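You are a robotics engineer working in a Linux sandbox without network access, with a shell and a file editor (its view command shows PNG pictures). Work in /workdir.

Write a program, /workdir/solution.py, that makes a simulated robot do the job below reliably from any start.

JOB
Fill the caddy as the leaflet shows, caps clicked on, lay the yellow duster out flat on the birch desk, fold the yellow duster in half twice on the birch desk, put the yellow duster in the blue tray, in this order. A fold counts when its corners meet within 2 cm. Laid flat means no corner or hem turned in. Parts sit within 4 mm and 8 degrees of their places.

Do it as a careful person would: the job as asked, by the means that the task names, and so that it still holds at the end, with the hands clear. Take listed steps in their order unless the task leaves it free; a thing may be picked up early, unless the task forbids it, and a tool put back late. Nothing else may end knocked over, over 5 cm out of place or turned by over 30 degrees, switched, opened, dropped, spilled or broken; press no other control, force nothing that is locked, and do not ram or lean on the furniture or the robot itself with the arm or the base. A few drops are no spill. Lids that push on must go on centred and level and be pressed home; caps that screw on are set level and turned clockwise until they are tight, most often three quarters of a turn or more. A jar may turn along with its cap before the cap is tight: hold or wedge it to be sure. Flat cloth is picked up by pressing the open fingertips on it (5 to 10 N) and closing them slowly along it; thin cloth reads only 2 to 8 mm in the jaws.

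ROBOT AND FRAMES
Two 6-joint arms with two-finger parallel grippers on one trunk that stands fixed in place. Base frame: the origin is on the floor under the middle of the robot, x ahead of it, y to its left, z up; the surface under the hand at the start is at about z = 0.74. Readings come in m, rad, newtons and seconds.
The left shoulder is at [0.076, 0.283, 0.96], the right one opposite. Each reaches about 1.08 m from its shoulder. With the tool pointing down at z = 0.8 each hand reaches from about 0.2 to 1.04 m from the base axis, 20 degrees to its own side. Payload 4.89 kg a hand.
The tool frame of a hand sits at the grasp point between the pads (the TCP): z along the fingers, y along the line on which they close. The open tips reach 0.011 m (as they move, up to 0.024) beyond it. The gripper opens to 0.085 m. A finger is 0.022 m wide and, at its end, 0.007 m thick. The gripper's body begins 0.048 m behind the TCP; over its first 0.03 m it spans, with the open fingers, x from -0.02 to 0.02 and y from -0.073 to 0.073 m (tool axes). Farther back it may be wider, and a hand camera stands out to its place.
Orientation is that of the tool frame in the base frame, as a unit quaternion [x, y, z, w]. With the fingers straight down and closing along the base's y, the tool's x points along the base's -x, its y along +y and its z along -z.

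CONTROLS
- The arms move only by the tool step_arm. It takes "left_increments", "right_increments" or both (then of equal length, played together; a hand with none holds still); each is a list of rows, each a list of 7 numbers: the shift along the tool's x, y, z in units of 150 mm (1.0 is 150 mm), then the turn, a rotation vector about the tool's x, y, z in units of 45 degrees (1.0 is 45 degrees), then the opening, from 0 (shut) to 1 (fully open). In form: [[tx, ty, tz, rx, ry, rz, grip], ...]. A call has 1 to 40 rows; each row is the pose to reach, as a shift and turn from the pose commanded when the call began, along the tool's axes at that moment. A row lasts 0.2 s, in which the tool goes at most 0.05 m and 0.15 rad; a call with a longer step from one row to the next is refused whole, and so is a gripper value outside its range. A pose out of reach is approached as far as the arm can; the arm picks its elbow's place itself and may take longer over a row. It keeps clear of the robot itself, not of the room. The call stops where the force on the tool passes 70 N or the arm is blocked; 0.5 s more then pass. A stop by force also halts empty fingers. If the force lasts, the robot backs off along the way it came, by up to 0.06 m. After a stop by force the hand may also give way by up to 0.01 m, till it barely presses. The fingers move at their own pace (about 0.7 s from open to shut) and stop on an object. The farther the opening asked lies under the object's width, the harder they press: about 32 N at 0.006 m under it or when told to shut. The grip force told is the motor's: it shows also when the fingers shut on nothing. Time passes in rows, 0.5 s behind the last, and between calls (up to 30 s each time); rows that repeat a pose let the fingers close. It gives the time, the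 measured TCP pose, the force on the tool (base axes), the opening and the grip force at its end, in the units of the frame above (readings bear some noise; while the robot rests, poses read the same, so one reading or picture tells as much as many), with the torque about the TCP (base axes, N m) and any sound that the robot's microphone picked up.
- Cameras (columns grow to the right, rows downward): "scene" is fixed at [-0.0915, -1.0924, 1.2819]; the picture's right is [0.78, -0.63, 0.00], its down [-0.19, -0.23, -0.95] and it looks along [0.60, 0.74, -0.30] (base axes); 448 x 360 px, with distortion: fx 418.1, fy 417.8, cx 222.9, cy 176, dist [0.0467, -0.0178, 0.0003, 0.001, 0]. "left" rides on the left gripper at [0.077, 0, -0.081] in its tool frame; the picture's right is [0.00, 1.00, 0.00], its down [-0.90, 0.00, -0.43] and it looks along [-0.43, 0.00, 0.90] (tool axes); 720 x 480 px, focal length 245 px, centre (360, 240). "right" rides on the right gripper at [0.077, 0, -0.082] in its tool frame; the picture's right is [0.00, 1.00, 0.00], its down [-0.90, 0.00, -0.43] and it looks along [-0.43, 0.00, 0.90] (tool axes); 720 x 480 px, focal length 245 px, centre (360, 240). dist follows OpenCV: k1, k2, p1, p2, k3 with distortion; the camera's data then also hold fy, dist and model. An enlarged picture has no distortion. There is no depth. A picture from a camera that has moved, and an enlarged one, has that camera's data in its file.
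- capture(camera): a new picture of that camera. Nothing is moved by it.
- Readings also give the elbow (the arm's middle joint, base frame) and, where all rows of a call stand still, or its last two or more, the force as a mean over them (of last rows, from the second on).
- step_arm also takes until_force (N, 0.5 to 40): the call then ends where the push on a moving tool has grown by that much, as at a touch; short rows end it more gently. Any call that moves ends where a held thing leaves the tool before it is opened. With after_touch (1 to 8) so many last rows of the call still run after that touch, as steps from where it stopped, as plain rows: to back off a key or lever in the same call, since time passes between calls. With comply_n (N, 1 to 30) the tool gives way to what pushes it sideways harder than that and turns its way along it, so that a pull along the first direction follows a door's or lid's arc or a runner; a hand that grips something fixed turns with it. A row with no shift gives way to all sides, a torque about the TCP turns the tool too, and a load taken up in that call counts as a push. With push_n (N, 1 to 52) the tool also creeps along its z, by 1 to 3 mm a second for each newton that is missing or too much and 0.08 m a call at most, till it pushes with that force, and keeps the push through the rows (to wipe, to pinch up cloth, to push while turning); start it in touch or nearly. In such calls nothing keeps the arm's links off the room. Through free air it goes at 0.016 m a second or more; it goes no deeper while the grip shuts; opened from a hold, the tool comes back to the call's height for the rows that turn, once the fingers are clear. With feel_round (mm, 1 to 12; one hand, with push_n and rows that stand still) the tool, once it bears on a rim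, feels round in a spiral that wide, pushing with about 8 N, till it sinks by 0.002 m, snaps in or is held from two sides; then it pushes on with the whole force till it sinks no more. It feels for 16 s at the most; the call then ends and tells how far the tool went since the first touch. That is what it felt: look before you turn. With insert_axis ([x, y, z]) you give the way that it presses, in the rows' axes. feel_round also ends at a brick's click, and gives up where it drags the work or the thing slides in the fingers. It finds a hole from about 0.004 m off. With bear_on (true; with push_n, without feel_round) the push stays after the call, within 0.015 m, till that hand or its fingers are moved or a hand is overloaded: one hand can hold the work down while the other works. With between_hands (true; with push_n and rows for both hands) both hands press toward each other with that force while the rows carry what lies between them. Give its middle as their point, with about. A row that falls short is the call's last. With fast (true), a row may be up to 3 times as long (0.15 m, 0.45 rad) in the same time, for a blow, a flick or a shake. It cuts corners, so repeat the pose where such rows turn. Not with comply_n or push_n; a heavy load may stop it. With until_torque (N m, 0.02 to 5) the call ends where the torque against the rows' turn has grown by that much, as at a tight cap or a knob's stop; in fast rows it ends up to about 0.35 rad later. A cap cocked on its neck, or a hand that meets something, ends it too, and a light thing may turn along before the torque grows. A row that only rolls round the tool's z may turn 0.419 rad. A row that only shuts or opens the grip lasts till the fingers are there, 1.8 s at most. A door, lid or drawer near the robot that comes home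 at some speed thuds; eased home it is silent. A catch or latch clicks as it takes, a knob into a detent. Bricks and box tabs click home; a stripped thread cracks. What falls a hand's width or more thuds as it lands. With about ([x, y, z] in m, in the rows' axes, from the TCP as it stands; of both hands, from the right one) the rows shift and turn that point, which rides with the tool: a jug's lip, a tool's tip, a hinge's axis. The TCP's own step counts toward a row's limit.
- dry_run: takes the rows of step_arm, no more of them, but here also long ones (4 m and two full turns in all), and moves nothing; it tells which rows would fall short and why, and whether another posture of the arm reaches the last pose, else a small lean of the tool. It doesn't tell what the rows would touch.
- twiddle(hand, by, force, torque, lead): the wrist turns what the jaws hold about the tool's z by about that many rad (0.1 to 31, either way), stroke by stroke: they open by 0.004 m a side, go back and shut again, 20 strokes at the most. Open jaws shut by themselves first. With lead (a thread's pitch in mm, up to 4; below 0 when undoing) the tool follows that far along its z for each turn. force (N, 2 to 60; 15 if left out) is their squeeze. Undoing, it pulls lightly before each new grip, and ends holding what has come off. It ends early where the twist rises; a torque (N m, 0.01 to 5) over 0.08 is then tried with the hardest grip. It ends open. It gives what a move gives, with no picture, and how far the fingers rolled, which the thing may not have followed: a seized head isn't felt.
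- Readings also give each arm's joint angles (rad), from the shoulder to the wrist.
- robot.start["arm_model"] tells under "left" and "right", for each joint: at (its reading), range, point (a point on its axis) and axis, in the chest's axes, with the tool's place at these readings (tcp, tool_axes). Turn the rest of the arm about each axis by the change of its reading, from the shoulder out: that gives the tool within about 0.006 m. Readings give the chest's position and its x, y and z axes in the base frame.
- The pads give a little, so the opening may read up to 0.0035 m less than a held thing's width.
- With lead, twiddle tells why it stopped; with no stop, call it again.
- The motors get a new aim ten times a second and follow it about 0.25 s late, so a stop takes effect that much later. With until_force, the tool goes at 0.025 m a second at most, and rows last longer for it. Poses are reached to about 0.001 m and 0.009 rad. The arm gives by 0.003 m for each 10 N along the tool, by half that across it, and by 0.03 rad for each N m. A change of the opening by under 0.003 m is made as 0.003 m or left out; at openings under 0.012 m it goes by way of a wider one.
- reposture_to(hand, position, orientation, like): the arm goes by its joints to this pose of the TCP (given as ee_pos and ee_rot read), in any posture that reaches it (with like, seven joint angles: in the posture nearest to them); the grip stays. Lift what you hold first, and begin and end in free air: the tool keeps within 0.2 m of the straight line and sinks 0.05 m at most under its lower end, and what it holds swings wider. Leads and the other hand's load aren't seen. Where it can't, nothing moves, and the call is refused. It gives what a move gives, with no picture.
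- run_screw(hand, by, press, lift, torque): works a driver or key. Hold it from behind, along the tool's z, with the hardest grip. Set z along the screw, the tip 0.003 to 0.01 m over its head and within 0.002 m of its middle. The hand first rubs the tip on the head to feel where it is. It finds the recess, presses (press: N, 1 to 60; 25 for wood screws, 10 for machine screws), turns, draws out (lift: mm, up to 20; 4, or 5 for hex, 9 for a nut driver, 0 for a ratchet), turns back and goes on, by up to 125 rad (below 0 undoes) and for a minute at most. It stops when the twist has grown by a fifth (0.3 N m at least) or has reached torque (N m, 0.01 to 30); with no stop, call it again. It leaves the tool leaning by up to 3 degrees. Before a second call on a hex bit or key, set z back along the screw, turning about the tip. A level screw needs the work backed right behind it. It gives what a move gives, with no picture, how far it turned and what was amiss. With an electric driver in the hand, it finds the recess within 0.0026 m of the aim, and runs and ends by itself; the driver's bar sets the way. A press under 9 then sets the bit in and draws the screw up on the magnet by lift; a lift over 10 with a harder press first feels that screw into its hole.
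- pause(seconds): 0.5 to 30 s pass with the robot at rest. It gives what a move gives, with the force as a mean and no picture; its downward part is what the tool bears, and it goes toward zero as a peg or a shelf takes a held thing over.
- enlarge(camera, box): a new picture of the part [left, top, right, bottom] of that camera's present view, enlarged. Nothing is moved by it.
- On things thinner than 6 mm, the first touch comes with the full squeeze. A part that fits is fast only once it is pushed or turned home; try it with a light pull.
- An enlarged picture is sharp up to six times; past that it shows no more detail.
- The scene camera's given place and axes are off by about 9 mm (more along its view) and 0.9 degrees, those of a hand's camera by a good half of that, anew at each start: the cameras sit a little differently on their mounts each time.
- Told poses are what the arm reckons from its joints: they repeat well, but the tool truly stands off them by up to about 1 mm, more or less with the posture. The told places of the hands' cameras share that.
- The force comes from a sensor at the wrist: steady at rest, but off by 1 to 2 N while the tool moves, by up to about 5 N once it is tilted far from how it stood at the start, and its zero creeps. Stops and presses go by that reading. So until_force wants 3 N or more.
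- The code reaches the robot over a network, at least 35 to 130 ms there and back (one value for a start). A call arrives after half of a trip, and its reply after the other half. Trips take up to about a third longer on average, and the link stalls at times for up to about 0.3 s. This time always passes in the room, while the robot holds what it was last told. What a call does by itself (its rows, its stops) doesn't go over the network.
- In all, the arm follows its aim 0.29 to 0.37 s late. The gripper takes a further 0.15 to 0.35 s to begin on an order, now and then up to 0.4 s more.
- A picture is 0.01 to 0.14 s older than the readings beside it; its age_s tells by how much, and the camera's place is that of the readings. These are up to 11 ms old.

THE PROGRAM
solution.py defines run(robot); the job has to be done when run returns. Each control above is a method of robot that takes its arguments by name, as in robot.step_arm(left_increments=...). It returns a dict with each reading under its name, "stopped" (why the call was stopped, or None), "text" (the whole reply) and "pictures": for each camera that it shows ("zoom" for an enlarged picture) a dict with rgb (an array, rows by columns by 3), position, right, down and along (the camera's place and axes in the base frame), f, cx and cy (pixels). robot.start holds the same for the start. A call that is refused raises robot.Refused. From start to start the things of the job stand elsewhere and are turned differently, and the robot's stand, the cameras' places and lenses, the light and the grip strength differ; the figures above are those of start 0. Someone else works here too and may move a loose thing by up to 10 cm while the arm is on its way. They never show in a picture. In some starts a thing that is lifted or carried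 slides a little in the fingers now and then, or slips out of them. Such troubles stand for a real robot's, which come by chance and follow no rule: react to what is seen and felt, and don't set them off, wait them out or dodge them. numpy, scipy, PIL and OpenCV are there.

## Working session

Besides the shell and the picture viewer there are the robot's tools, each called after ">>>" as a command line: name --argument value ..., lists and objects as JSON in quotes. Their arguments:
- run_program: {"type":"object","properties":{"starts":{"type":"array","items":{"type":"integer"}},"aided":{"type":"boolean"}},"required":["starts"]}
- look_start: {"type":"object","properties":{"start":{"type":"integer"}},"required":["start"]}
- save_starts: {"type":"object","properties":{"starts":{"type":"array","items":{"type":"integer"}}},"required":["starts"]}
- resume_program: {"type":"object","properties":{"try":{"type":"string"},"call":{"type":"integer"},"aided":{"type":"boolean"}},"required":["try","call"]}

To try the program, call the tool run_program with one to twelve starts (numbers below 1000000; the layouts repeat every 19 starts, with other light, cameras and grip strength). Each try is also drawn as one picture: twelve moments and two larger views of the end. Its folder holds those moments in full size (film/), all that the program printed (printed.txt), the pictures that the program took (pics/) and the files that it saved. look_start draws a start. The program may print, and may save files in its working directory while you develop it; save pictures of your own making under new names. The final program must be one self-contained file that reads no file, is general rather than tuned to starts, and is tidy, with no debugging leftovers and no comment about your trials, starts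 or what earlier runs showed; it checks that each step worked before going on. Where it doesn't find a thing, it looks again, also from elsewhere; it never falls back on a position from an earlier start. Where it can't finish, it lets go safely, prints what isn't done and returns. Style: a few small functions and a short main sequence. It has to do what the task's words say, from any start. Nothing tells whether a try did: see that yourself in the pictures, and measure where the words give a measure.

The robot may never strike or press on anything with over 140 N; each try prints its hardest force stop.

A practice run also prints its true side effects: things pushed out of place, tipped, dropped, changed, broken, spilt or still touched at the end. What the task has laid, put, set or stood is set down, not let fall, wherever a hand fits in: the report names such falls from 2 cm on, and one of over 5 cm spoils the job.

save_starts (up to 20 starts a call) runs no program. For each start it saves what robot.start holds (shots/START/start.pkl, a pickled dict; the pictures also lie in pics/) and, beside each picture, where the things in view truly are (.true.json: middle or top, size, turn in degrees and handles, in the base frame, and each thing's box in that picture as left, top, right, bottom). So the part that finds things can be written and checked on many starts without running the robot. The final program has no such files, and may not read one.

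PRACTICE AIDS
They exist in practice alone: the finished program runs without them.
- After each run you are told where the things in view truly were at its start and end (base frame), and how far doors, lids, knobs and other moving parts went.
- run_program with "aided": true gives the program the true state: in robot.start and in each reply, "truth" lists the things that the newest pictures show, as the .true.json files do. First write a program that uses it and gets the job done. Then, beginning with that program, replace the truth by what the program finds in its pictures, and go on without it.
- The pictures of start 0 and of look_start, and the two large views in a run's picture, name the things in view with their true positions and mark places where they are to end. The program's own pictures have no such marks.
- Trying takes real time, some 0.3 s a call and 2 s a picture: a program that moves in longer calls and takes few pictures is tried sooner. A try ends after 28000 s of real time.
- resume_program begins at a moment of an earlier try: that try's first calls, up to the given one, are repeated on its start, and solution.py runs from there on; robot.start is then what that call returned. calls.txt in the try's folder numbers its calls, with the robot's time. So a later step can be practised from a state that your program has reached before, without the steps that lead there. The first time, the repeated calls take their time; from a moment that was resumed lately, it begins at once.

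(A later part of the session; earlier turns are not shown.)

View /workdir/view/m.png

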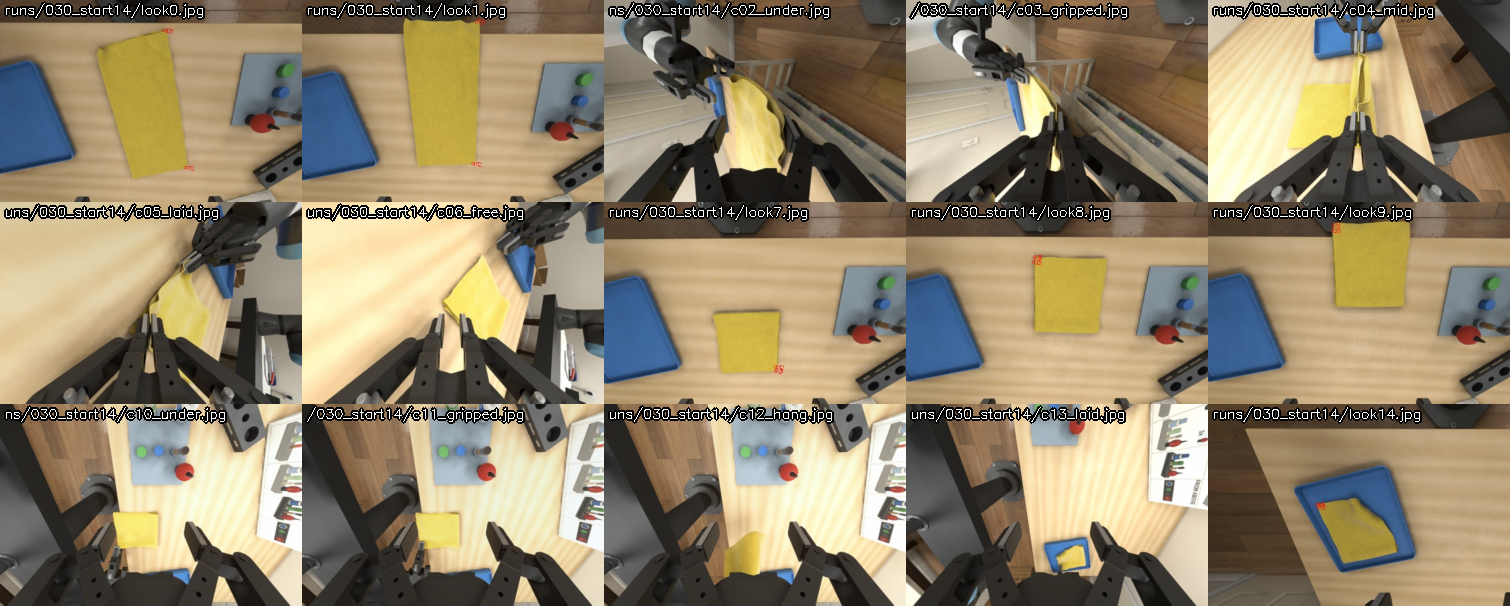

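```bash
cd /workdir; ls; wc -l src/*.py; cat tools/build.sh; cat src/a_head.py src/dev.py src/b_view.py
```

```text
__pycache__
old
pics
runs
shots
solution.py
src
start0
tools
view
   40 src/a_head.py
   83 src/b_view.py
  311 src/c_models.py
  124 src/d_arms.py
   54 src/dev.py
   58 src/e_survey.py
  286 src/f_caddy.py
  332 src/g_cloth.py
  173 src/h_fold.py
   11 src/x1.py
   12 src/x2.py
   10 src/x3.py
    7 src/x4.py
   13 src/x5.py
   17 src/x6.py
 1531 total
#!/bin/bash
# usage: build.sh main.py
cd /workdir/src; cat a_head.py dev.py b_view.py c_models.py d_arms.py e_survey.py $(ls f_*.py g_*.py h_*.py 2>/dev/null) $1 > ../solution.py; python3 -m py_compile ../solution.py; python3 -m pyflakes ../solution.py 2>/dev/null
"""Fill the cleaning caddy, then lay the duster flat, fold it twice and put it in the tray."""
from dataclasses import dataclass
from itertools import product

import cv2
import numpy as np
from scipy import ndimage
from scipy.optimize import least_squares
from scipy.spatial.transform import Rotation

DESK = 0.74
UP = np.array([0.0, 0.0, 1.0])
X, Y, Z, YAW, GAP = 0, 1, 2, 5, 6
RANDOM = np.random.default_rng(0)


class Trouble(Exception):
    """A step that could not be done."""


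def norm(v):
    return np.linalg.norm(v, axis=-1)


def unit(v):
    return v / (norm(v)[..., None] + 1e-12)


def heading(v):
    return np.arctan2(v[1], v[0])


def towards(angle):
    return np.array([np.cos(angle), np.sin(angle), 0.0])


def wrap(angle):
    return (angle + np.pi) % (2 * np.pi) - np.pi


import time, pickle, builtins
LOG = open('log.txt', 'w'); TRUTH = []; T0 = time.time(); CALLS = [0]; SEEN = [-1]
def log(*a): builtins.print(' '.join(map(str, a)).replace('np.float64', '').replace('np.float32', ''), file=LOG, flush=True)
def r3(v, k=3): return np.round(np.asarray(v, float), k).tolist()
def note(arms, hand, n, q, m):
    r = arms.now; TRUTH[:] = r.get('truth', TRUTH)
    extra = [l[:100] for l in r['text'].split('\n') if not l.startswith(('t:', 'left_', 'right_', 'chest', 'left joints', 'right joints', 'stopped in'))]
    log(f"  #{CALLS[0]} t={r['t']} re={time.time()-T0:.0f} {hand[0]} n={n} aim={r3(q)} d={r3((m-q)[:3]*1000,1)} F={r[hand+'_contact_force']} op={r[hand+'_opening']} gf={r[hand+'_grasp_force']}", extra or '', ('STOP ' + r['stopped'][:70]) if r['stopped'] else '')
def true(name):
    for t in TRUTH:
        if t['name'] == name and 'centre' in t: return t
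class Counted:
    def __init__(s, robot): s.r = robot; s.start = robot.start; s.Refused = robot.Refused; TRUTH[:] = robot.start.get('truth', [])
    def __getattr__(s, k):
        def f(**kw):
            CALLS[0] += 1; return getattr(s.r, k)(**kw)
        return f
def snap(view, tag, marks=(), lines=()):
    im = np.clip(view.rgb[:, :, ::-1], 0, 255).astype(np.uint8).copy(); d = true('yellow duster')
    if d and 'own_corners' in d:
        for i, c in enumerate(d['own_corners']):
            u = view.project(np.array(c)).astype(int); cv2.circle(im, tuple(u), 4, (0, 0, 255), 1); cv2.putText(im, str(i), tuple(u + 6), 0, 0.5, (0, 0, 255), 1)
    for a, b in lines: cv2.line(im, tuple(view.project(a).astype(int)), tuple(view.project(b).astype(int)), (255, 0, 0), 2)
    for p in marks: cv2.circle(im, tuple(view.project(p).astype(int)), 0, (0, 255, 255), -1)
    cv2.imwrite(f'{tag}.jpg', im)


def gaps(tag):
    d = true('yellow duster')
    if d:
        c = np.array(d['own_corners']); log('GAPS', tag, [int(1000 * np.linalg.norm(c[i] - c[j])) for i, j in ((0, 1), (1, 2), (2, 3), (3, 0), (0, 2), (1, 3))], d['lies_open'], d['top_z'], d['own_corners'])


NAMES = {'mister bottle': 'mister bottle', 'swab tube': 'swab tube', 'brush': 'dusting brush', 'air blower': 'air blower', 'mister cap': 'mister cap', 'tube cap': 'tube cap'}
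def compare(tag, thing):
    if isinstance(thing, Caddy):
        t = true('cleaning caddy'); log('CMP', tag, 'caddy', r3(thing.middle), t and r3((thing.middle[:2] - t['centre'][:2]) * 1e3, 1), t and round(np.degrees(wrap(thing.yaw - np.radians(t['yaw']))), 1))
    else:
        t = true(NAMES[thing.solid.name]); log('CMP', tag, thing.solid.name, r3(thing.middle), t and r3(((thing.at(0.0405) if thing.solid is TUBE else thing.middle) - t['centre']) * 1e3, 1), 'tilt', round(np.degrees(thing.tilt)), t and t['tilt'])
def picture(view, tag, things, others=()):
    im = np.clip(view.rgb[:, :, ::-1], 0, 255).astype(np.uint8).copy()
    for t in things:
        s = sighted(t, view, [o for o in [*things, *others] if o is not t], 0.001)
        if s:
            for u in view.project(s[1]): cv2.circle(im, tuple(u.astype(int)), 1, (0, 255, 255), -1)
    SEEN[0] += 1; cv2.imwrite(f'p{SEEN[0]:02d}_{tag}.jpg', im)
def keep(views, solid, bench):
    SEEN[0] += 1; pickle.dump(dict(views=[(np.clip(v.rgb, 0, 255).astype(np.uint8), v.told_eye, v.told_axes, v.f, v.centre) for v in views], mount=View.mount, birch=View.birch, solid=solid.name, truth=list(TRUTH)), open(f'v{SEEN[0]:02d}.pkl', 'wb'))

def state(arms, tag):
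    v = arms.look(); SEEN[0] += 1; cv2.imwrite(f'c{SEEN[0]:02d}_{tag}.jpg', np.clip(v.rgb[:, :, ::-1], 0, 255).astype(np.uint8))
    d = true('yellow duster')
    if d:
        C = np.array(d['own_corners']); log('STATE', tag, np.round((C - [0, 0, DESK]) * 1e3).astype(int).tolist(), round(1e3 * norm(C[:, None] - C).max()), [(arms.now[h + '_opening'], arms.now[h + '_grasp_force']) for h in SIDES])
# ---------------------------------------------------------------- pictures

CAMERA = np.array([0.077, 0, -0.081])


class View:
    """A picture of the left hand's camera. Its mount error and the desk's colour are shared."""
    mount = np.zeros(6)
    birch = np.ones(3)

    def __init__(self, picture, place, turn):
        self.rgb = cv2.GaussianBlur(picture["rgb"].astype(np.float32), (0, 0), 0.9)
        self.told_eye = place + turn.apply(CAMERA)
        self.told_axes = np.array([picture[k] for k in ("right", "down", "along")])
        self.f, self.centre = picture["f"], np.array([picture["cx"], picture["cy"]])
        self.masks = {}

    @property
    def eye(self):
        return self.told_eye + View.mount[:3] @ self.told_axes

    @property
    def axes(self):
        return Rotation.from_rotvec(View.mount[3:]).as_matrix().T @ self.told_axes

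    def project(self, points):
        seen = (points - self.eye) @ self.axes.T
        return self.centre + self.f * seen[..., :2] / np.maximum(seen[..., 2:], 1e-3)

    def on_plane(self, pixels, z):
        rays = np.c_[(pixels - self.centre) / self.f, np.ones(len(pixels))] @ self.axes
        return self.eye + rays * ((z - self.eye[2]) / np.minimum(rays[:, 2], -1e-3))[:, None]

    def mask(self, colour):
        if not self.masks:
            red, green, blue = np.log((self.rgb + 4) / (View.birch + 4)).transpose(2, 0, 1)
            for name, mask in colours(red - green, blue - green, green).items():
                self.masks[name] = cv2.morphologyEx(mask.astype(np.float32), cv2.MORPH_OPEN, np.ones((3, 3)))
        return self.masks[colour]

    def colours_at(self, points):
        return self.rgb[tuple(np.clip(self.project(points)[:, ::-1].astype(int), 0, np.array(self.rgb.shape[:2]) - 1).T)]

    def shows(self, colour, points):
        """1 where the points have this colour, 0 where they have another, 0.5 where they can't be seen."""
        mask, pixels = self.mask(colour), self.project(points)
        inside = ((pixels >= 0) & (pixels < mask.shape[::-1])).all(-1)
        column, row = np.moveaxis(np.where(inside[..., None], pixels, 0).astype(int), -1, 0)
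        return np.where(inside, mask[row, column], 0.5)

    def explain(self, hull, colours):
        """Take a thing's pixels out of these colours' masks, so that nothing else is seen in them."""
        for colour in colours:
            cv2.fillConvexPoly(self.mask(colour), cv2.convexHull(self.project(hull).astype(np.int32)), 0.5)

    def edges(self, pixels, normals, reach):
        """The strongest edge near each pixel along its normal, and how clear it is (0 to 1)."""
        steps = np.linspace(-reach, reach, 41)
        places = (pixels[:, None] + normals[:, None] * steps[:, None] - 0.5).astype(np.float32)
        strip = cv2.remap(self.rgb, places[..., 0], places[..., 1], cv2.INTER_LINEAR, borderValue=(np.nan,) * 3)
        slope = np.nan_to_num(norm(ndimage.gaussian_filter1d(strip, max(1, 20 / reach), axis=1, order=1))) * 20 / reach
        peak = (slope[:, 1:-1] >= slope[:, :-2]) & (slope[:, 1:-1] >= slope[:, 2:])
        best = (peak * (np.sqrt(slope) * np.exp(-(steps / reach) ** 2))[:, 1:-1]).argmax(1) + 1
        before, at, after = (slope[np.arange(len(best)), best + k] for k in (-1, 0, 1))
        between = np.clip(0.5 * (before - after) / np.minimum(before - 2 * at + after, -1e-6), -1, 1)
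        return pixels + normals * (steps[best] + between * reach / 20)[:, None], np.clip(at / 4 - 0.25, 0, 1) * peak.any(1)


def colours(warm, cool, light):
    """Colour masks from log ratios to the desk: red to green, blue to green, and green itself."""
    return {
        "birch": (abs(warm) < 0.12) & (abs(cool) < 0.13) & (light > -0.6),
        "clutter": (cool > 0.13) | (abs(warm) > 0.3),
        "yellow": (-cool - 1.5 * warm > 0.24) & (abs(warm) < 0.25) & (cool < -0.2) & (light > -2.3),
        "red": warm > 0.42,
        "green": (warm < -0.27) & (cool < 0.08),
        "blue": (warm < -0.33) & (cool > 0.42),
        "white": (warm > -0.21) & (warm < -0.05) & (cool > 0.05) & (cool < 0.28) & (light > -0.55),
        "brown": (warm > -0.04) & (warm < 0.16) & (abs(cool) < 0.14) & (light < -0.33),
        "dark": (warm > -0.23) & (warm < 0.05) & (cool > 0.1) & (cool < 0.36) & (light < -0.38),
    }
```

```bash
cd /workdir; cat src/d_arms.py src/e_survey.py
```

```text
# ---------------------------------------------------------------- the arms

JAW = 0.085
SIDES = {"left": 1, "right": -1}
FINGERS_DOWN = Rotation.from_quat([0, 1, 0, 0])


def pose(place, yaw=0.0, gap=JAW, lean=(0.0, 0.0)):
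    """A hand's place, lean (a level rotation vector), yaw and opening. At yaw 0 the camera is on the robot's side."""
    return np.r_[place[:3], lean[:2], yaw, gap].astype(float)


def but(old, shift=(0, 0, 0), z=None, gap=None):
    new = old + np.r_[shift, np.zeros(4)]
    new[Z], new[GAP] = new[Z] if z is None else z, new[GAP] if gap is None else gap
    return new


def attitude(hand_pose):
    return Rotation.from_rotvec(np.r_[hand_pose[3:5], 0]) * Rotation.from_rotvec(UP * hand_pose[YAW]) * FINGERS_DOWN


def pose_of(place, turn, gap):
    down = turn.apply(UP)
    lean = unit(np.cross(-UP, down)) * np.arccos(np.clip(-down[2], -1, 1))
    return pose(place, (Rotation.from_rotvec(-lean) * turn * FINGERS_DOWN.inv()).as_rotvec()[2], gap, lean)


def reaches(hand, hand_pose):
    """Whether the wrist stays within the arm's length and the last joint within its range."""
    wrist = hand_pose[:3] - 0.242 * attitude(hand_pose).apply(UP) - (0.06, 0.42 * SIDES[hand], 0.96)
    out = np.sqrt(max(norm(wrist[:2]) ** 2 - 0.127 ** 2, 0))
    swing = heading(wrist) + SIDES[hand] * np.arctan2(0.127, out)
    return np.hypot(out, wrist[2] + 0.1) < 0.9 and np.hypot(out - 0.1, wrist[2] + 0.1) < 0.795 and abs(hand_pose[YAW] - swing) < 2.95


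def fingertip(gap):
    """How far the fingertips reach beyond the TCP."""
    return 0.024 - 0.013 * (gap / JAW) ** 2


def hand_shape(gap):
    """Balls (x, y, z and radius, in the tool's frame) that cover the fingers, the gripper's body and its camera."""
    tip, inner = fingertip(gap), gap / 2
    finger = [(x, inner + 0.004, z, 0.004) for x in (-0.007, 0, 0.007) for z in np.arange(tip - 0.004, -0.016, -0.006)]
    finger += [(x, inner + 0.01, tip - 0.042, 0.01) for x in (-0.005, 0.005)] + [(0, inner + 0.016, tip - 0.06, 0.017)]
    finger += [(0, y, -0.068, 0.02) for y in (0.012, 0.032, 0.053)]
    body = [(0, 0, z, 0.045) for z in (-0.122, -0.16, -0.2, -0.25)] + [(0.05, 0, -0.11, 0.025), (0.083, 0, -0.097, 0.03)]
    return np.vstack([finger, np.multiply(finger, (1, -1, 1, 1)), body])


def clearance(hand_pose, things):
    """The least distance from the hand to the things."""
    balls = hand_shape(hand_pose[GAP])
    centres = hand_pose[:3] + attitude(hand_pose).apply(balls[:, :3])
    return min([(thing.distance(centres) - balls[:, 3]).min() for thing in things], default=1.0)


class Arms:
    """Moves the hands along poses given in the base frame."""

    def __init__(self, robot):
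        self.robot, self.now, self.snapped = robot, robot.start, False
        if 'left_ee_pos' not in self.now: self.now = robot.pause(seconds=0.5)  # dev
        self.aim = {hand: self.read(hand) for hand in SIDES}

    def read(self, hand):
        return pose_of(self.now[hand + "_ee_pos"], Rotation.from_quat(self.now[hand + "_ee_rot"]), self.now[hand + "_opening"])

    def force(self, hand):
        return np.array(self.now[hand + "_contact_force"])

    def paths(self, ways, step):
        """The ways of the hands, cut into steps that a row allows."""
        ways = {hand: np.vstack([self.aim[hand], way]) for hand, way in ways.items()}
        legs = np.array([np.diff(way, axis=0) for way in ways.values()])
        counts = np.maximum(norm(legs[..., :3]) / step, (norm(legs[..., 3:5]) + abs(legs[..., YAW])) / 0.145).max(0).astype(int) + 1
        marks = np.concatenate([k + np.arange(1, count + 1) / count for k, count in enumerate(counts)])
        return {hand: np.c_[np.transpose([np.interp(marks, np.arange(len(way)), column) for column in way.T[:GAP]]),
                            way[np.ceil(marks - 1e-9).astype(int), GAP]] for hand, way in ways.items()}

    def rows(self, paths):
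        rows = {}
        for hand, path in paths.items():
            start, back = self.aim[hand][:3], attitude(self.aim[hand]).inv()
            rows[hand + "_increments"] = [np.r_[back.apply(p[:3] - start) / 0.15, (back * attitude(p)).as_rotvec() / (np.pi / 4),
                                                np.clip(p[GAP] / JAW, 0, 1)].tolist() for p in path]
        return rows

    def move(self, step=0.045, **options):
        """Follow the poses listed for `left` and `right`. False where the move was stopped or fell short."""
        paths = self.paths({hand: options.pop(hand) for hand in SIDES if hand in options}, step)
        while left_over := min(map(len, paths.values())):
            turned = np.max([norm(p[:, 3:5] - self.aim[h][3:5]) + abs(p[:, YAW] - self.aim[h][YAW]) for h, p in paths.items()], axis=0)
            count = min(40, left_over, np.r_[turned > 2.9, True].argmax())
            self.now = self.robot.step_arm(**self.rows({hand: path[:count] for hand, path in paths.items()}), **options)
            arrived, self.snapped = not self.now["stopped"], self.snapped or "heard: snap" in self.now["text"]
            for hand, path in paths.items():
                wanted, reached = path[count - 1], but(self.read(hand), gap=path[count - 1][GAP])
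                reached[YAW] = wanted[YAW] + wrap(reached[YAW] - wanted[YAW])
                off = max(norm((reached - wanted)[:3]), 0.13 * norm((reached - wanted)[3:]))
                note(self, hand, count, wanted, reached)  # dev
                pressing = norm(self.force(hand)) > 6 and not self.now["stopped"] and "push_n" not in options
                self.aim[hand] = wanted if pressing else reached if off > 0.0015 else (wanted + reached) / 2
                arrived = arrived and ("push_n" in options or off < 0.015)
            if not arrived:
                return False
            paths = {hand: path[count:] for hand, path in paths.items()}
        return True

    def look(self, box=None):
        reply = self.robot.enlarge(camera="left", box=[int(v) for v in box]) if box else self.robot.capture(camera="left")
        TRUTH[:] = reply.get('truth', TRUTH)  # dev
        return View(reply["pictures"]["zoom" if box else "left"], self.read("left")[:3], attitude(self.read("left")))

    def look_at(self, point, size):
        """An enlarged picture that shows `size` metres round the point."""
        x, y, z = attitude(self.aim["left"]).inv().apply(point - self.aim["left"][:3]) - CAMERA
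        depth = max(0.9 * z - 0.43 * x, 0.05)
        half = np.clip(245 * size / 2 / depth, 40, 240) * np.array([1.5, 1])
        middle = np.clip((360, 240) + 245 * np.array([y, -0.9 * x - 0.43 * z]) / depth, half, (720, 480) - half)
        return self.look([*(middle - half), *(middle + half)])


# ---------------------------------------------------------------- filling the caddy

WIDE = [150, 0, 570, 280]


def park(arms, y=-0.4):
    arms.move(right=[but(arms.aim["right"], z=max(arms.aim["right"][Z], 0.85)), pose((0.5, y, 1.05))])


def circle(arms, middle, turn=0.0):
    """Three views from high up, of the desk round `middle`."""
    views = []
    for yaw in (1.4 + turn, turn, turn - 1.4):
        place = np.r_[middle[:2], 1.11] - 0.05 * towards(yaw)
        arms.move(left=[but(arms.aim["left"], z=max(arms.aim["left"][Z], 0.95)), pose(place, yaw)])
        views.append(arms.look(WIDE))
    return views


def meet_caddy(arms):
    """Learn the desk's colour, find the caddy and, on it, how the camera sits on the hand."""
    for middle in ((0.62, 0.35), (0.62, 0.15), (0.6, 0.55), (0.66, 0.35)):
        arms.move(left=[pose((*middle, 1.12))])
        view = arms.look([120, 0, 600, 320])
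        desk = view.colours_at(np.c_[RANDOM.uniform((0.47, 0.0), (0.85, 0.55), (3000, 2)), np.full(3000, DESK)])
        View.birch = np.median(desk[(desk[:, 0] > 1.05 * desk[:, 2]) & (desk[:, 2] > 0.5 * desk[:, 1])], axis=0)
        caddy = find_caddy(view, (0.02, 0.02, 0.02, 0, 0, 0.2))
        if caddy:
            views = []
            for z, yaw in ((1.04, 1.3), (0.92, 1.6), (0.92, 0.0), (0.92, -1.6), (1.04, -1.3)):
                arms.move(left=[pose((*caddy.middle[:2], z), yaw)] * 2)
                views.append(arms.look_at(caddy.middle, 0.21))
            if caddy := calibrate(views):
                return caddy
    raise Trouble("the caddy wasn't found")


def explain(views, things):
    for view in views:
        for thing in things:
            if isinstance(thing, Caddy):
                view.explain(thing.hull(0.006), ("dark", "brown"))
            else:
                view.explain(thing.hull(0.002), {*thing.solid.paints, "dark"} - {None})


def survey(arms, bench, attempt=0):
    """Find all parts that are not yet in the caddy; each attempt looks from elsewhere."""
    views = bench.views = circle(arms, ((0.59, 0.41), (0.57, 0.3), (0.6, 0.52), (0.66, 0.4))[attempt], 0.4 * (attempt % 2))
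    bench.loose.clear()
    explain(views, bench.things())
    for solid in (BLOWER, MISTER, TUBE, BRUSH, BLUE_CAP, GREEN_CAP):
        if solid not in bench.placed and (part := find_part(solid, views, bench.things())):
            bench.loose[solid] = part
            explain(views, [part])
            compare('survey', part)  # dev
```

```bash
cd /workdir; cat src/g_cloth.py
```

```text
# ---------------------------------------------------------------- the duster

SIDE = 0.35
PINCH = 0.04
INSET = 0.033
TOUCH = DESK + 0.026
SIZES = (SIDE, SIDE), (SIDE, SIDE / 2), (SIDE / 2, SIDE / 2)
CELL = 0.005
GRID = np.stack(np.meshgrid(np.arange(0.37, 0.95, CELL), np.arange(-0.5, 0.7, CELL), [DESK], indexing="ij"), -1)[:, :, 0]


@dataclass
class Tip:
    """A point of the duster's outline that juts out, the outline both ways from it, and how much it looks like a corner."""
    place: np.ndarray
    inward: np.ndarray
    angle: float
    ways: tuple
    corner: float


@dataclass
class Grip:
    place: np.ndarray
    inward: np.ndarray


class Lane:
    """The clear strip of desk on which the duster is worked, and what stands beside it."""

    def __init__(self, things):
        self.things, self.blocked = things, np.zeros(GRID.shape[:2], bool)
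        self.middle, self.edge, self.room = np.array([0.63, 0.06, DESK]), 0.42, None

    def update(self, view):
        hidden = ndimage.binary_dilation(view.shows("yellow", GRID) > 0, iterations=3)
        self.blocked = np.where(hidden, self.blocked, ndimage.binary_opening(view.shows("birch", GRID) == 0, np.ones((3, 3))))
        self.room = ndimage.distance_transform_edt(~self.blocked) * CELL
        xs, ys = GRID[:, 0, X], GRID[0, :, Y]
        across = ndimage.distance_transform_edt(~self.blocked[(xs > 0.48) & (xs < 0.82)].any(0))
        best = np.argmax(across * (abs(ys - 0.06) < 0.13))
        self.edge = desk_edge(view, ys[best])
        self.middle = np.array([self.edge + 0.205, ys[best], DESK])
        log('lane', r3(self.middle), across[best] * CELL, round(self.edge, 4))  # dev

    def distance(self, points):
        """Whatever is neither bare desk nor duster counts as 3 cm high."""
        cells = (points[:, :2] - GRID[0, 0, :2]).T / CELL
        return np.hypot(ndimage.map_coordinates(self.room, cells, order=1), np.maximum(points[:, Z] - DESK - 0.03, 0))

    def admits(self, hand, hand_pose):
        return reaches(hand, lifted(hand_pose, 0.84)) and clearance(hand_pose, [self, *self.things]) > 0.005


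def desk_edge(view, y):
    """The x at which the picture turns most sharply from the floor to the lighter desk."""
    xs = np.arange(0.37, 0.48, 0.0005)
    points = np.stack(np.meshgrid(xs, y + np.linspace(-0.25, 0.25, 60), [DESK], indexing="ij"), -1).reshape(-1, 3)
    light = view.colours_at(points)[:, 0].reshape(len(xs), -1)
    return xs[ndimage.gaussian_filter1d(light, 3, axis=0, order=1).mean(1).argmax()]


def outline_of(view, colour, z):
    """The outline of the largest patch of this colour, anticlockwise, with a point every 2 mm."""
    mask = cv2.morphologyEx(view.mask(colour).astype(np.uint8), cv2.MORPH_CLOSE, np.ones((5, 5)))
    contours = cv2.findContours(mask, cv2.RETR_EXTERNAL, cv2.CHAIN_APPROX_NONE)[0]
    if not contours:
        return None
    points = view.on_plane(max(contours, key=cv2.contourArea)[:, 0] + 0.5, z)
    points = ndimage.gaussian_filter1d(points, 1.0, axis=0, mode="wrap")[::1 if area(points) > 0 else -1]
    closed = np.vstack([points, points[:1]])
    along = np.r_[0, np.cumsum(norm(np.diff(closed, axis=0)))]
    return np.transpose([np.interp(np.arange(0, along[-1], 0.002), along, column) for column in closed.T])


def area(outline):
    return cv2.contourArea(outline[:, :2].astype(np.float32), True)


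def straight_run(points):
    """How far the points go on nearly straight from the first: the index of the last of them."""
    for count in range(6, len(points) // 2):
        chord = points[count] - points[0]
        if abs(np.cross(unit(chord), points[:count] - points[0])[:, 2]).max() > 0.003 + 0.03 * norm(chord):
            break
    return int(((points[:count] - points[0]) @ unit(points[count * 2 // 3] - points[0])).argmax())


def tips_of(outline):
    ahead, behind = (unit(np.roll(outline, k, 0) - outline) for k in (-14, 14))
    angles = np.arctan2(np.cross(ahead, behind)[:, 2], (ahead * behind).sum(1)) % (2 * np.pi)
    tips = []
    for k in np.flatnonzero((angles == ndimage.minimum_filter1d(angles, 21, mode="wrap")) & (angles < 2.6)):
        ways = np.roll(outline, -k, 0), np.roll(outline, -k - 1, 0)[::-1]
        edges = [way[:straight_run(way) + 1] for way in ways]
        first, second = (unit(edge[min(len(edge) - 1, 25)] - edge[min(len(edge) - 2, 3)]) for edge in edges)
        angle = np.arccos(first @ second)
        corner = np.exp(-((angle - np.pi / 2) / 0.2) ** 2) * min(1, min(map(len, edges)) / 30)
        tips.append(Tip(outline[k], unit(ahead[k] + behind[k]), angle, ways, corner))
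    return tips


def pairs_of(tips):
    """Pairs of grips with their worth: the two ends of a hem, a corner and a point along its edge, a corner and any tip."""
    for tip in tips:
        first = Grip(tip.place + INSET * tip.inward, tip.inward)
        for way, sense in zip(tip.ways, (1, -1)):
            edge = way[:straight_run(way) + 1]
            end = min(tips, key=lambda other: norm(other.place - edge[-1]))
            if norm(end.place - edge[-1]) < 0.025:
                edge = edge[:norm(edge - end.place).argmin() + 1]
            length = norm(edge[-1] - edge[0])
            if not 0.2 < length < 0.375:
                edge = way[:np.argmax(norm(way - tip.place) > 0.24) + 1]
            along = unit(edge[-1] - edge[max(0, len(edge) - 30)])
            across = sense * np.cross(UP, along)
            if 0.31 < length < 0.375 and end.angle < 2.0:
                inward = unit(unit(across - along) + end.inward)
                yield 2 * tip.corner + end.corner + 0.5, "hem", first, Grip(edge[-1] + INSET * inward, inward)
            if len(edge) > 1:
                second = Grip(edge[-1] - 0.02 * along + 0.03 * across, across)
                yield (2 * tip.corner + length, "part", first, second) if 0.2 < length < 0.375 else (1.5 * tip.corner - 0.4 + length, "side", first, second)
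        for other in tips:
            if 0.2 < norm(other.place - tip.place) < 0.42:
                diagonal = unit(other.place - tip.place) @ tip.inward > 0.985
                yield 1.5 * tip.corner - 0.35 - 0.5 * diagonal, "any", first, Grip(other.place + INSET * other.inward, other.inward)


def line_of(poses):
    """The middle of the line between the two hands, its angle from the y axis and its length."""
    between = (poses["left"] - poses["right"])[:2]
    return (poses["left"] + poses["right"])[:3] / 2, wrap(heading(between) - np.pi / 2), norm(between)


def swung(poses, middle, z, slant=0.0, width=None, lean=0.0):
    """The two hands moved as one, so that the line between them has this middle, height and slant."""
    _, old_slant, old_width = line_of(poses)
    half = (width or old_width) / 2 * towards(slant + np.pi / 2)
    return {hand: pose(np.r_[middle[:2], z] + SIDES[hand] * half, p[YAW] + slant - old_slant, p[GAP], (0, -lean))
            for hand, p in poses.items()}


def apart(poses):
    """The gap between the two hands and their cameras, seen from above."""
    left, right = ([p[:3], p[:3] + 0.065 * attitude(p).apply([1, 0, 0])] for p in poses.values())
    return min(norm((a - b)[:2]) for a in left for b in right) - 0.125


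def under_forearm(hand, place, other):
    """Whether a hand at `other` would stand in the way of the arm that reaches to `place`."""
    forward, offset = unit((place - (0.06, 0.42 * SIDES[hand], 0)) * (1, 1, 0)), other - place
    return offset @ forward < 0.08 and -SIDES[hand] * np.cross(forward, offset)[2] < 0.11 + 0.05 * (offset @ forward < -0.05)


def by_hand(*grips):
    return dict(zip(SIDES, sorted(grips, key=lambda grip: -grip.place[Y])))


def poses_at(grip, gap=PINCH):
    """The hand's poses over a grip at which the fingers close along its direction."""
    yaws = (heading(grip.inward) + np.pi / 2) % np.pi + np.pi * np.arange(-2, 2)
    return [pose((*grip.place[:2], TOUCH + 0.003), yaw, gap) for yaw in sorted(yaws, key=abs)]


def hands_for(lane, grips, way):
    """Poses of the two hands at their grips from which they can go the way; None if there are none."""
    places = [grip.place for grip in grips.values()]
    if under_forearm("left", *places) or under_forearm("right", *places[::-1]):
        return None
    choices = [[p for p in poses_at(grips[hand]) if lane.admits(hand, p)] for hand in SIDES]
    options = [dict(zip(SIDES, pair)) for pair in product(*choices)]
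    for poses in sorted(options, key=lambda poses: -min(apart(poses), 0.06)):
        if apart(poses) > 0 and all(lane.admits(hand, step[hand]) for step in way(poses) for hand in SIDES):
            return poses


def together(arms, steps, **options):
    return arms.move(**{hand: [step[hand] for step in steps] for hand in steps[0]}, **options)


def touch_down(arms, poses):
    """Set the fingertips on the cloth. False where something else is in the way."""
    floor = {hand: but(p, z=DESK + fingertip(p[GAP])) for hand, p in poses.items()}
    if not together(arms, [{hand: but(p, z=z) for hand, p in poses.items()} for z in (max(0.8, min(arms.aim[h][Z] for h in poses)), 0.795)]):
        return False
    together(arms, [floor], step=0.005, until_force=7)
    return all(arms.aim[hand][Z] < floor[hand][Z] + 0.024 for hand in poses)


def work_fingers(arms, shifts, gap, push):
    """Open or close the fingers slowly while their tips press on the cloth, each hand shifting by its shift."""
    start = {hand: arms.aim[hand] for hand in shifts}
    steps = []
    for part in (0, 0, *np.linspace(0, 1, 1 + round(max(abs(p[GAP] - gap) for p in start.values()) / 0.005)), 1):
        gaps = {hand: p[GAP] + (gap - p[GAP]) * part for hand, p in start.items()}
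        steps.append({h: but(p, shifts[h] * part + UP * (fingertip(gaps[h]) - fingertip(p[GAP])), gap=gaps[h]) for h, p in start.items()})
    together(arms, steps, push_n=push)


def pinch(arms, poses, inwards, tries=3, push=8):
    """Pinch up a pleat; a hand with an inward direction keeps its inner finger still. True if all hands hold."""
    together(arms, [{hand: but(p, z=0.89) for hand, p in poses.items()}])
    for attempt in range(tries):
        if not touch_down(arms, poses):
            return False
        work_fingers(arms, {hand: inwards[hand] * p[GAP] / 2 for hand, p in poses.items()}, 0.0, push)
        together(arms, [{hand: but(arms.aim[hand], 0.006 * UP) for hand in poses}])
        log('PINCH', attempt, [(h[0], arms.now[h + '_opening'], arms.now[h + '_grasp_force']) for h in poses])  # dev
        poses = {h: but(p, 0.004 * inwards[h], gap=p[GAP] + 0.01) for h, p in poses.items() if arms.now[h + "_opening"] < 0.0017}
        if not poses:
            return True
    return False


def let_go(arms, hands, gap=PINCH):
    here = {hand: but(arms.aim[hand], gap=max(gap, arms.aim[hand][GAP])) for hand in hands}
    together(arms, [here, {hand: lifted(p, 0.89) for hand, p in here.items()}])


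def look_down(arms, middle):
    together(arms, [{hand: but(arms.aim[hand], z=max(arms.aim[hand][Z], 0.89)) for hand in SIDES},
                    {"left": pose((middle[X] - 0.02, middle[Y], 1.14)), "right": pose((0.5, middle[Y] - 0.4, 1.0), gap=PINCH)}])
    return arms.look([144, 0, 576, 288])


def trail_out(arms, lane, outline):
    """Lift the duster by one point and trail it over the desk, so that its lowest corner comes to lie alone."""
    grips = [Grip(tip.place + 0.028 * tip.inward, tip.inward) for tip in RANDOM.permutation(tips_of(outline))]
    options = [(hand, grip, p) for grip in grips for hand in SIDES for p in poses_at(grip) if lane.admits(hand, p)]
    grip = Grip(outline.mean(0), towards(RANDOM.uniform(0, np.pi)))
    options += [(hand, grip, p) for hand in SIDES for p in poses_at(grip) if reaches(hand, p) and clearance(p, lane.things) > 0.005]
    if not options:
        raise Trouble("the duster lies where no hand can take it")
    hand, grip, start = options[0]
    log('  pair 0 trail', hand, r3(grip.place[:2]))  # dev
    if hand == "right":
        arms.move(left=[pose((0.5, 0.5, 1.1))])
    drawn = towards(0.8 * SIDES[hand])
    if held := pinch(arms, {hand: start}, {hand: grip.inward}):
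        top, end, lean = lane.middle - 0.19 * drawn, lane.middle + 0.19 * drawn, 0.6 * np.cross(drawn * (1, -1, 0), UP)
        way = (top, 1.2, lean), (top, 1.2, lean), (top, 1.14, lean), (end - 0.06 * drawn, 0.81, (0, 0)), (end, TOUCH + 0.012, (0, 0))
        arms.move(**{hand: [but(arms.aim[hand], z=0.92)] + [pose((*place[:2], z), 0.0, 0.0, lean) for place, z, lean in way]})
    let_go(arms, [hand])
    return drawn if held else None


def spread(arms, lane, first, second, slack):
    """Lift the duster by a corner and a second grip, let it hang free and draw it out with the held hem leading.

    Gives the way it was drawn, or None where the hands can't take it so.
    """
    grips = by_hand(first, second)
    normal = np.cross(grips["left"].place - grips["right"].place, UP)
    homeward = not slack and (first.inward + second.inward) @ normal > 0
    drawn, lean = towards(np.pi * homeward), 0.75 * homeward

    def way(poses):
        width = min(line_of(poses)[2], 0.32)
        middle = lane.middle + (0, np.sign((first.place - second.place)[Y]) * max(0, 0.275 - width) / 2, 0)
        return [swung(poses, middle + along * drawn, z, 0, width, lean * (z > 1)) for along, z in
                ((-0.195, 1.13), (-0.195, 1.09), (0.06, 0.82), (0.14, TOUCH + 0.02), (0.128, TOUCH + 0.002))]

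    if not (poses := hands_for(lane, grips, way)):
        return None
    if not pinch(arms, poses, {hand: grip.inward for hand, grip in grips.items()}):
        let_go(arms, SIDES)
        return 0 * drawn
    held, top = dict(arms.aim), line_of(way(poses)[0])[0]
    middle, slant, width = line_of(held)
    width = min(width, 0.32)
    together(arms, [swung(held, middle, 0.82, slant, width)] + [
        swung(held, middle + (top - middle) * part, 0.84 + 0.29 * min(1, 1.4 * part), slant * (1 - part), width, lean * part)
        for part in (0.25, 0.5, 0.75, 1, 1, 1)])
    if slack and width < 0.31:
        together(arms, [swung(held, top, 1.13, 0, min(0.32, width + 0.1))], step=0.004, until_force=3)
        held = swung(held, top, 1.13, 0, line_of(arms.aim)[2] - 0.006)
    log('HANG', homeward, round(width, 3), round(line_of(held)[2], 3), [(arms.now[h + '_opening'], arms.now[h + '_grasp_force']) for h in SIDES])  # dev
    together(arms, way(held)[1:-1])
    together(arms, way(held)[-1:], step=0.004, until_force=8)
    work_fingers(arms, {hand: 0.012 * drawn - 0.023 * towards(heading(grip.inward) - slant) for hand, grip in grips.items()}, 0.046, 5)
    return drawn


def corners_of(outline):
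    """The corners of a four-sided outline, where the lines of its sides cross, and how far the outline stays from each."""
    rough = cv2.boxPoints(cv2.minAreaRect(outline[:, :2].astype(np.float32)))
    marks = np.sort([norm(outline[:, :2] - corner).argmin() for corner in rough])
    lines = []
    for start, end in zip(marks, np.r_[marks[1:], marks[0] + len(outline)]):
        side = outline[np.linspace(start, end, 41)[3:-3].astype(int) % len(outline), :2]
        normal = np.linalg.svd(side - side.mean(0))[2][1]
        lines.append(np.r_[normal, -normal @ side.mean(0)])
    crossings = np.cross(np.roll(lines, 1, 0), lines)
    corners = np.c_[crossings[:, :2] / (crossings[:, 2:] + 1e-9), np.full(4, outline[0, Z])]
    return corners, norm(outline[:, None] - corners).min(0)


def is_sheet(outline, length, width, slack):
    """Whether the outline is that of a rectangle of this size with its corners out."""
    corners, missing = corners_of(outline)
    sides = norm(corners - np.roll(corners, 1, 0))
    sides = np.roll(sides, -sides.argmax())
    log('sheet', r3(sides), r3(missing), round(area(outline) / length / width, 3), r3(corners[:, :2]))  # dev
    return (abs(sides - (length, width) * 2).max() < slack and missing.max() < slack
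            and abs(area(outline) / (length * width) - 1) < slack / width)


def see_cloth(arms, lane):
    for shift in ((0, 0, 0), (-0.1, 0.2, 0), (-0.1, -0.2, 0)):
        view = look_down(arms, lane.middle + shift)
        lane.update(view)
        outline = outline_of(view, "yellow", DESK + 0.003)
        d = true('yellow duster'); SEEN[0] += 1; snap(view, f'look{SEEN[0]}'); log('LOOK', SEEN[0], 'call', CALLS[0], 't', arms.now['t'], d and (d['lies_open'], d['top_z'], d['own_corners']))  # dev
        if outline is not None:
            pickle.dump((outline, d, np.clip(view.rgb, 0, 255).astype(np.uint8), view.eye, view.axes, view.f, view.centre), open(f'o{SEEN[0]}.pkl', 'wb'))  # dev
            return outline
    raise Trouble("the duster wasn't found")


def open_out(arms, lane, outline, drawn, whim):
    """One step toward a flat duster, by the most promising grips. Gives the way it was drawn."""
    tips = tips_of(outline)
    log('  tips', [(r3(t.place[:2]), round(np.degrees(t.angle)), round(t.corner, 2)) for t in tips])  # dev
    if drawn is not None and tips:
        min(tips, key=lambda tip: tip.place @ drawn).corner += 0.4 * norm(drawn)
        for worth, kind, first, second in sorted(pairs_of(tips), key=lambda pair: whim * RANDOM.random() - pair[0]):
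            if worth > 0.3 and (drawn := spread(arms, lane, first, second, kind in ("side", "any"))) is not None:
                log('  pair', round(worth, 2), kind, r3(first.place[:2]), r3(second.place[:2]))  # dev
                return drawn
    return trail_out(arms, lane, outline)
```

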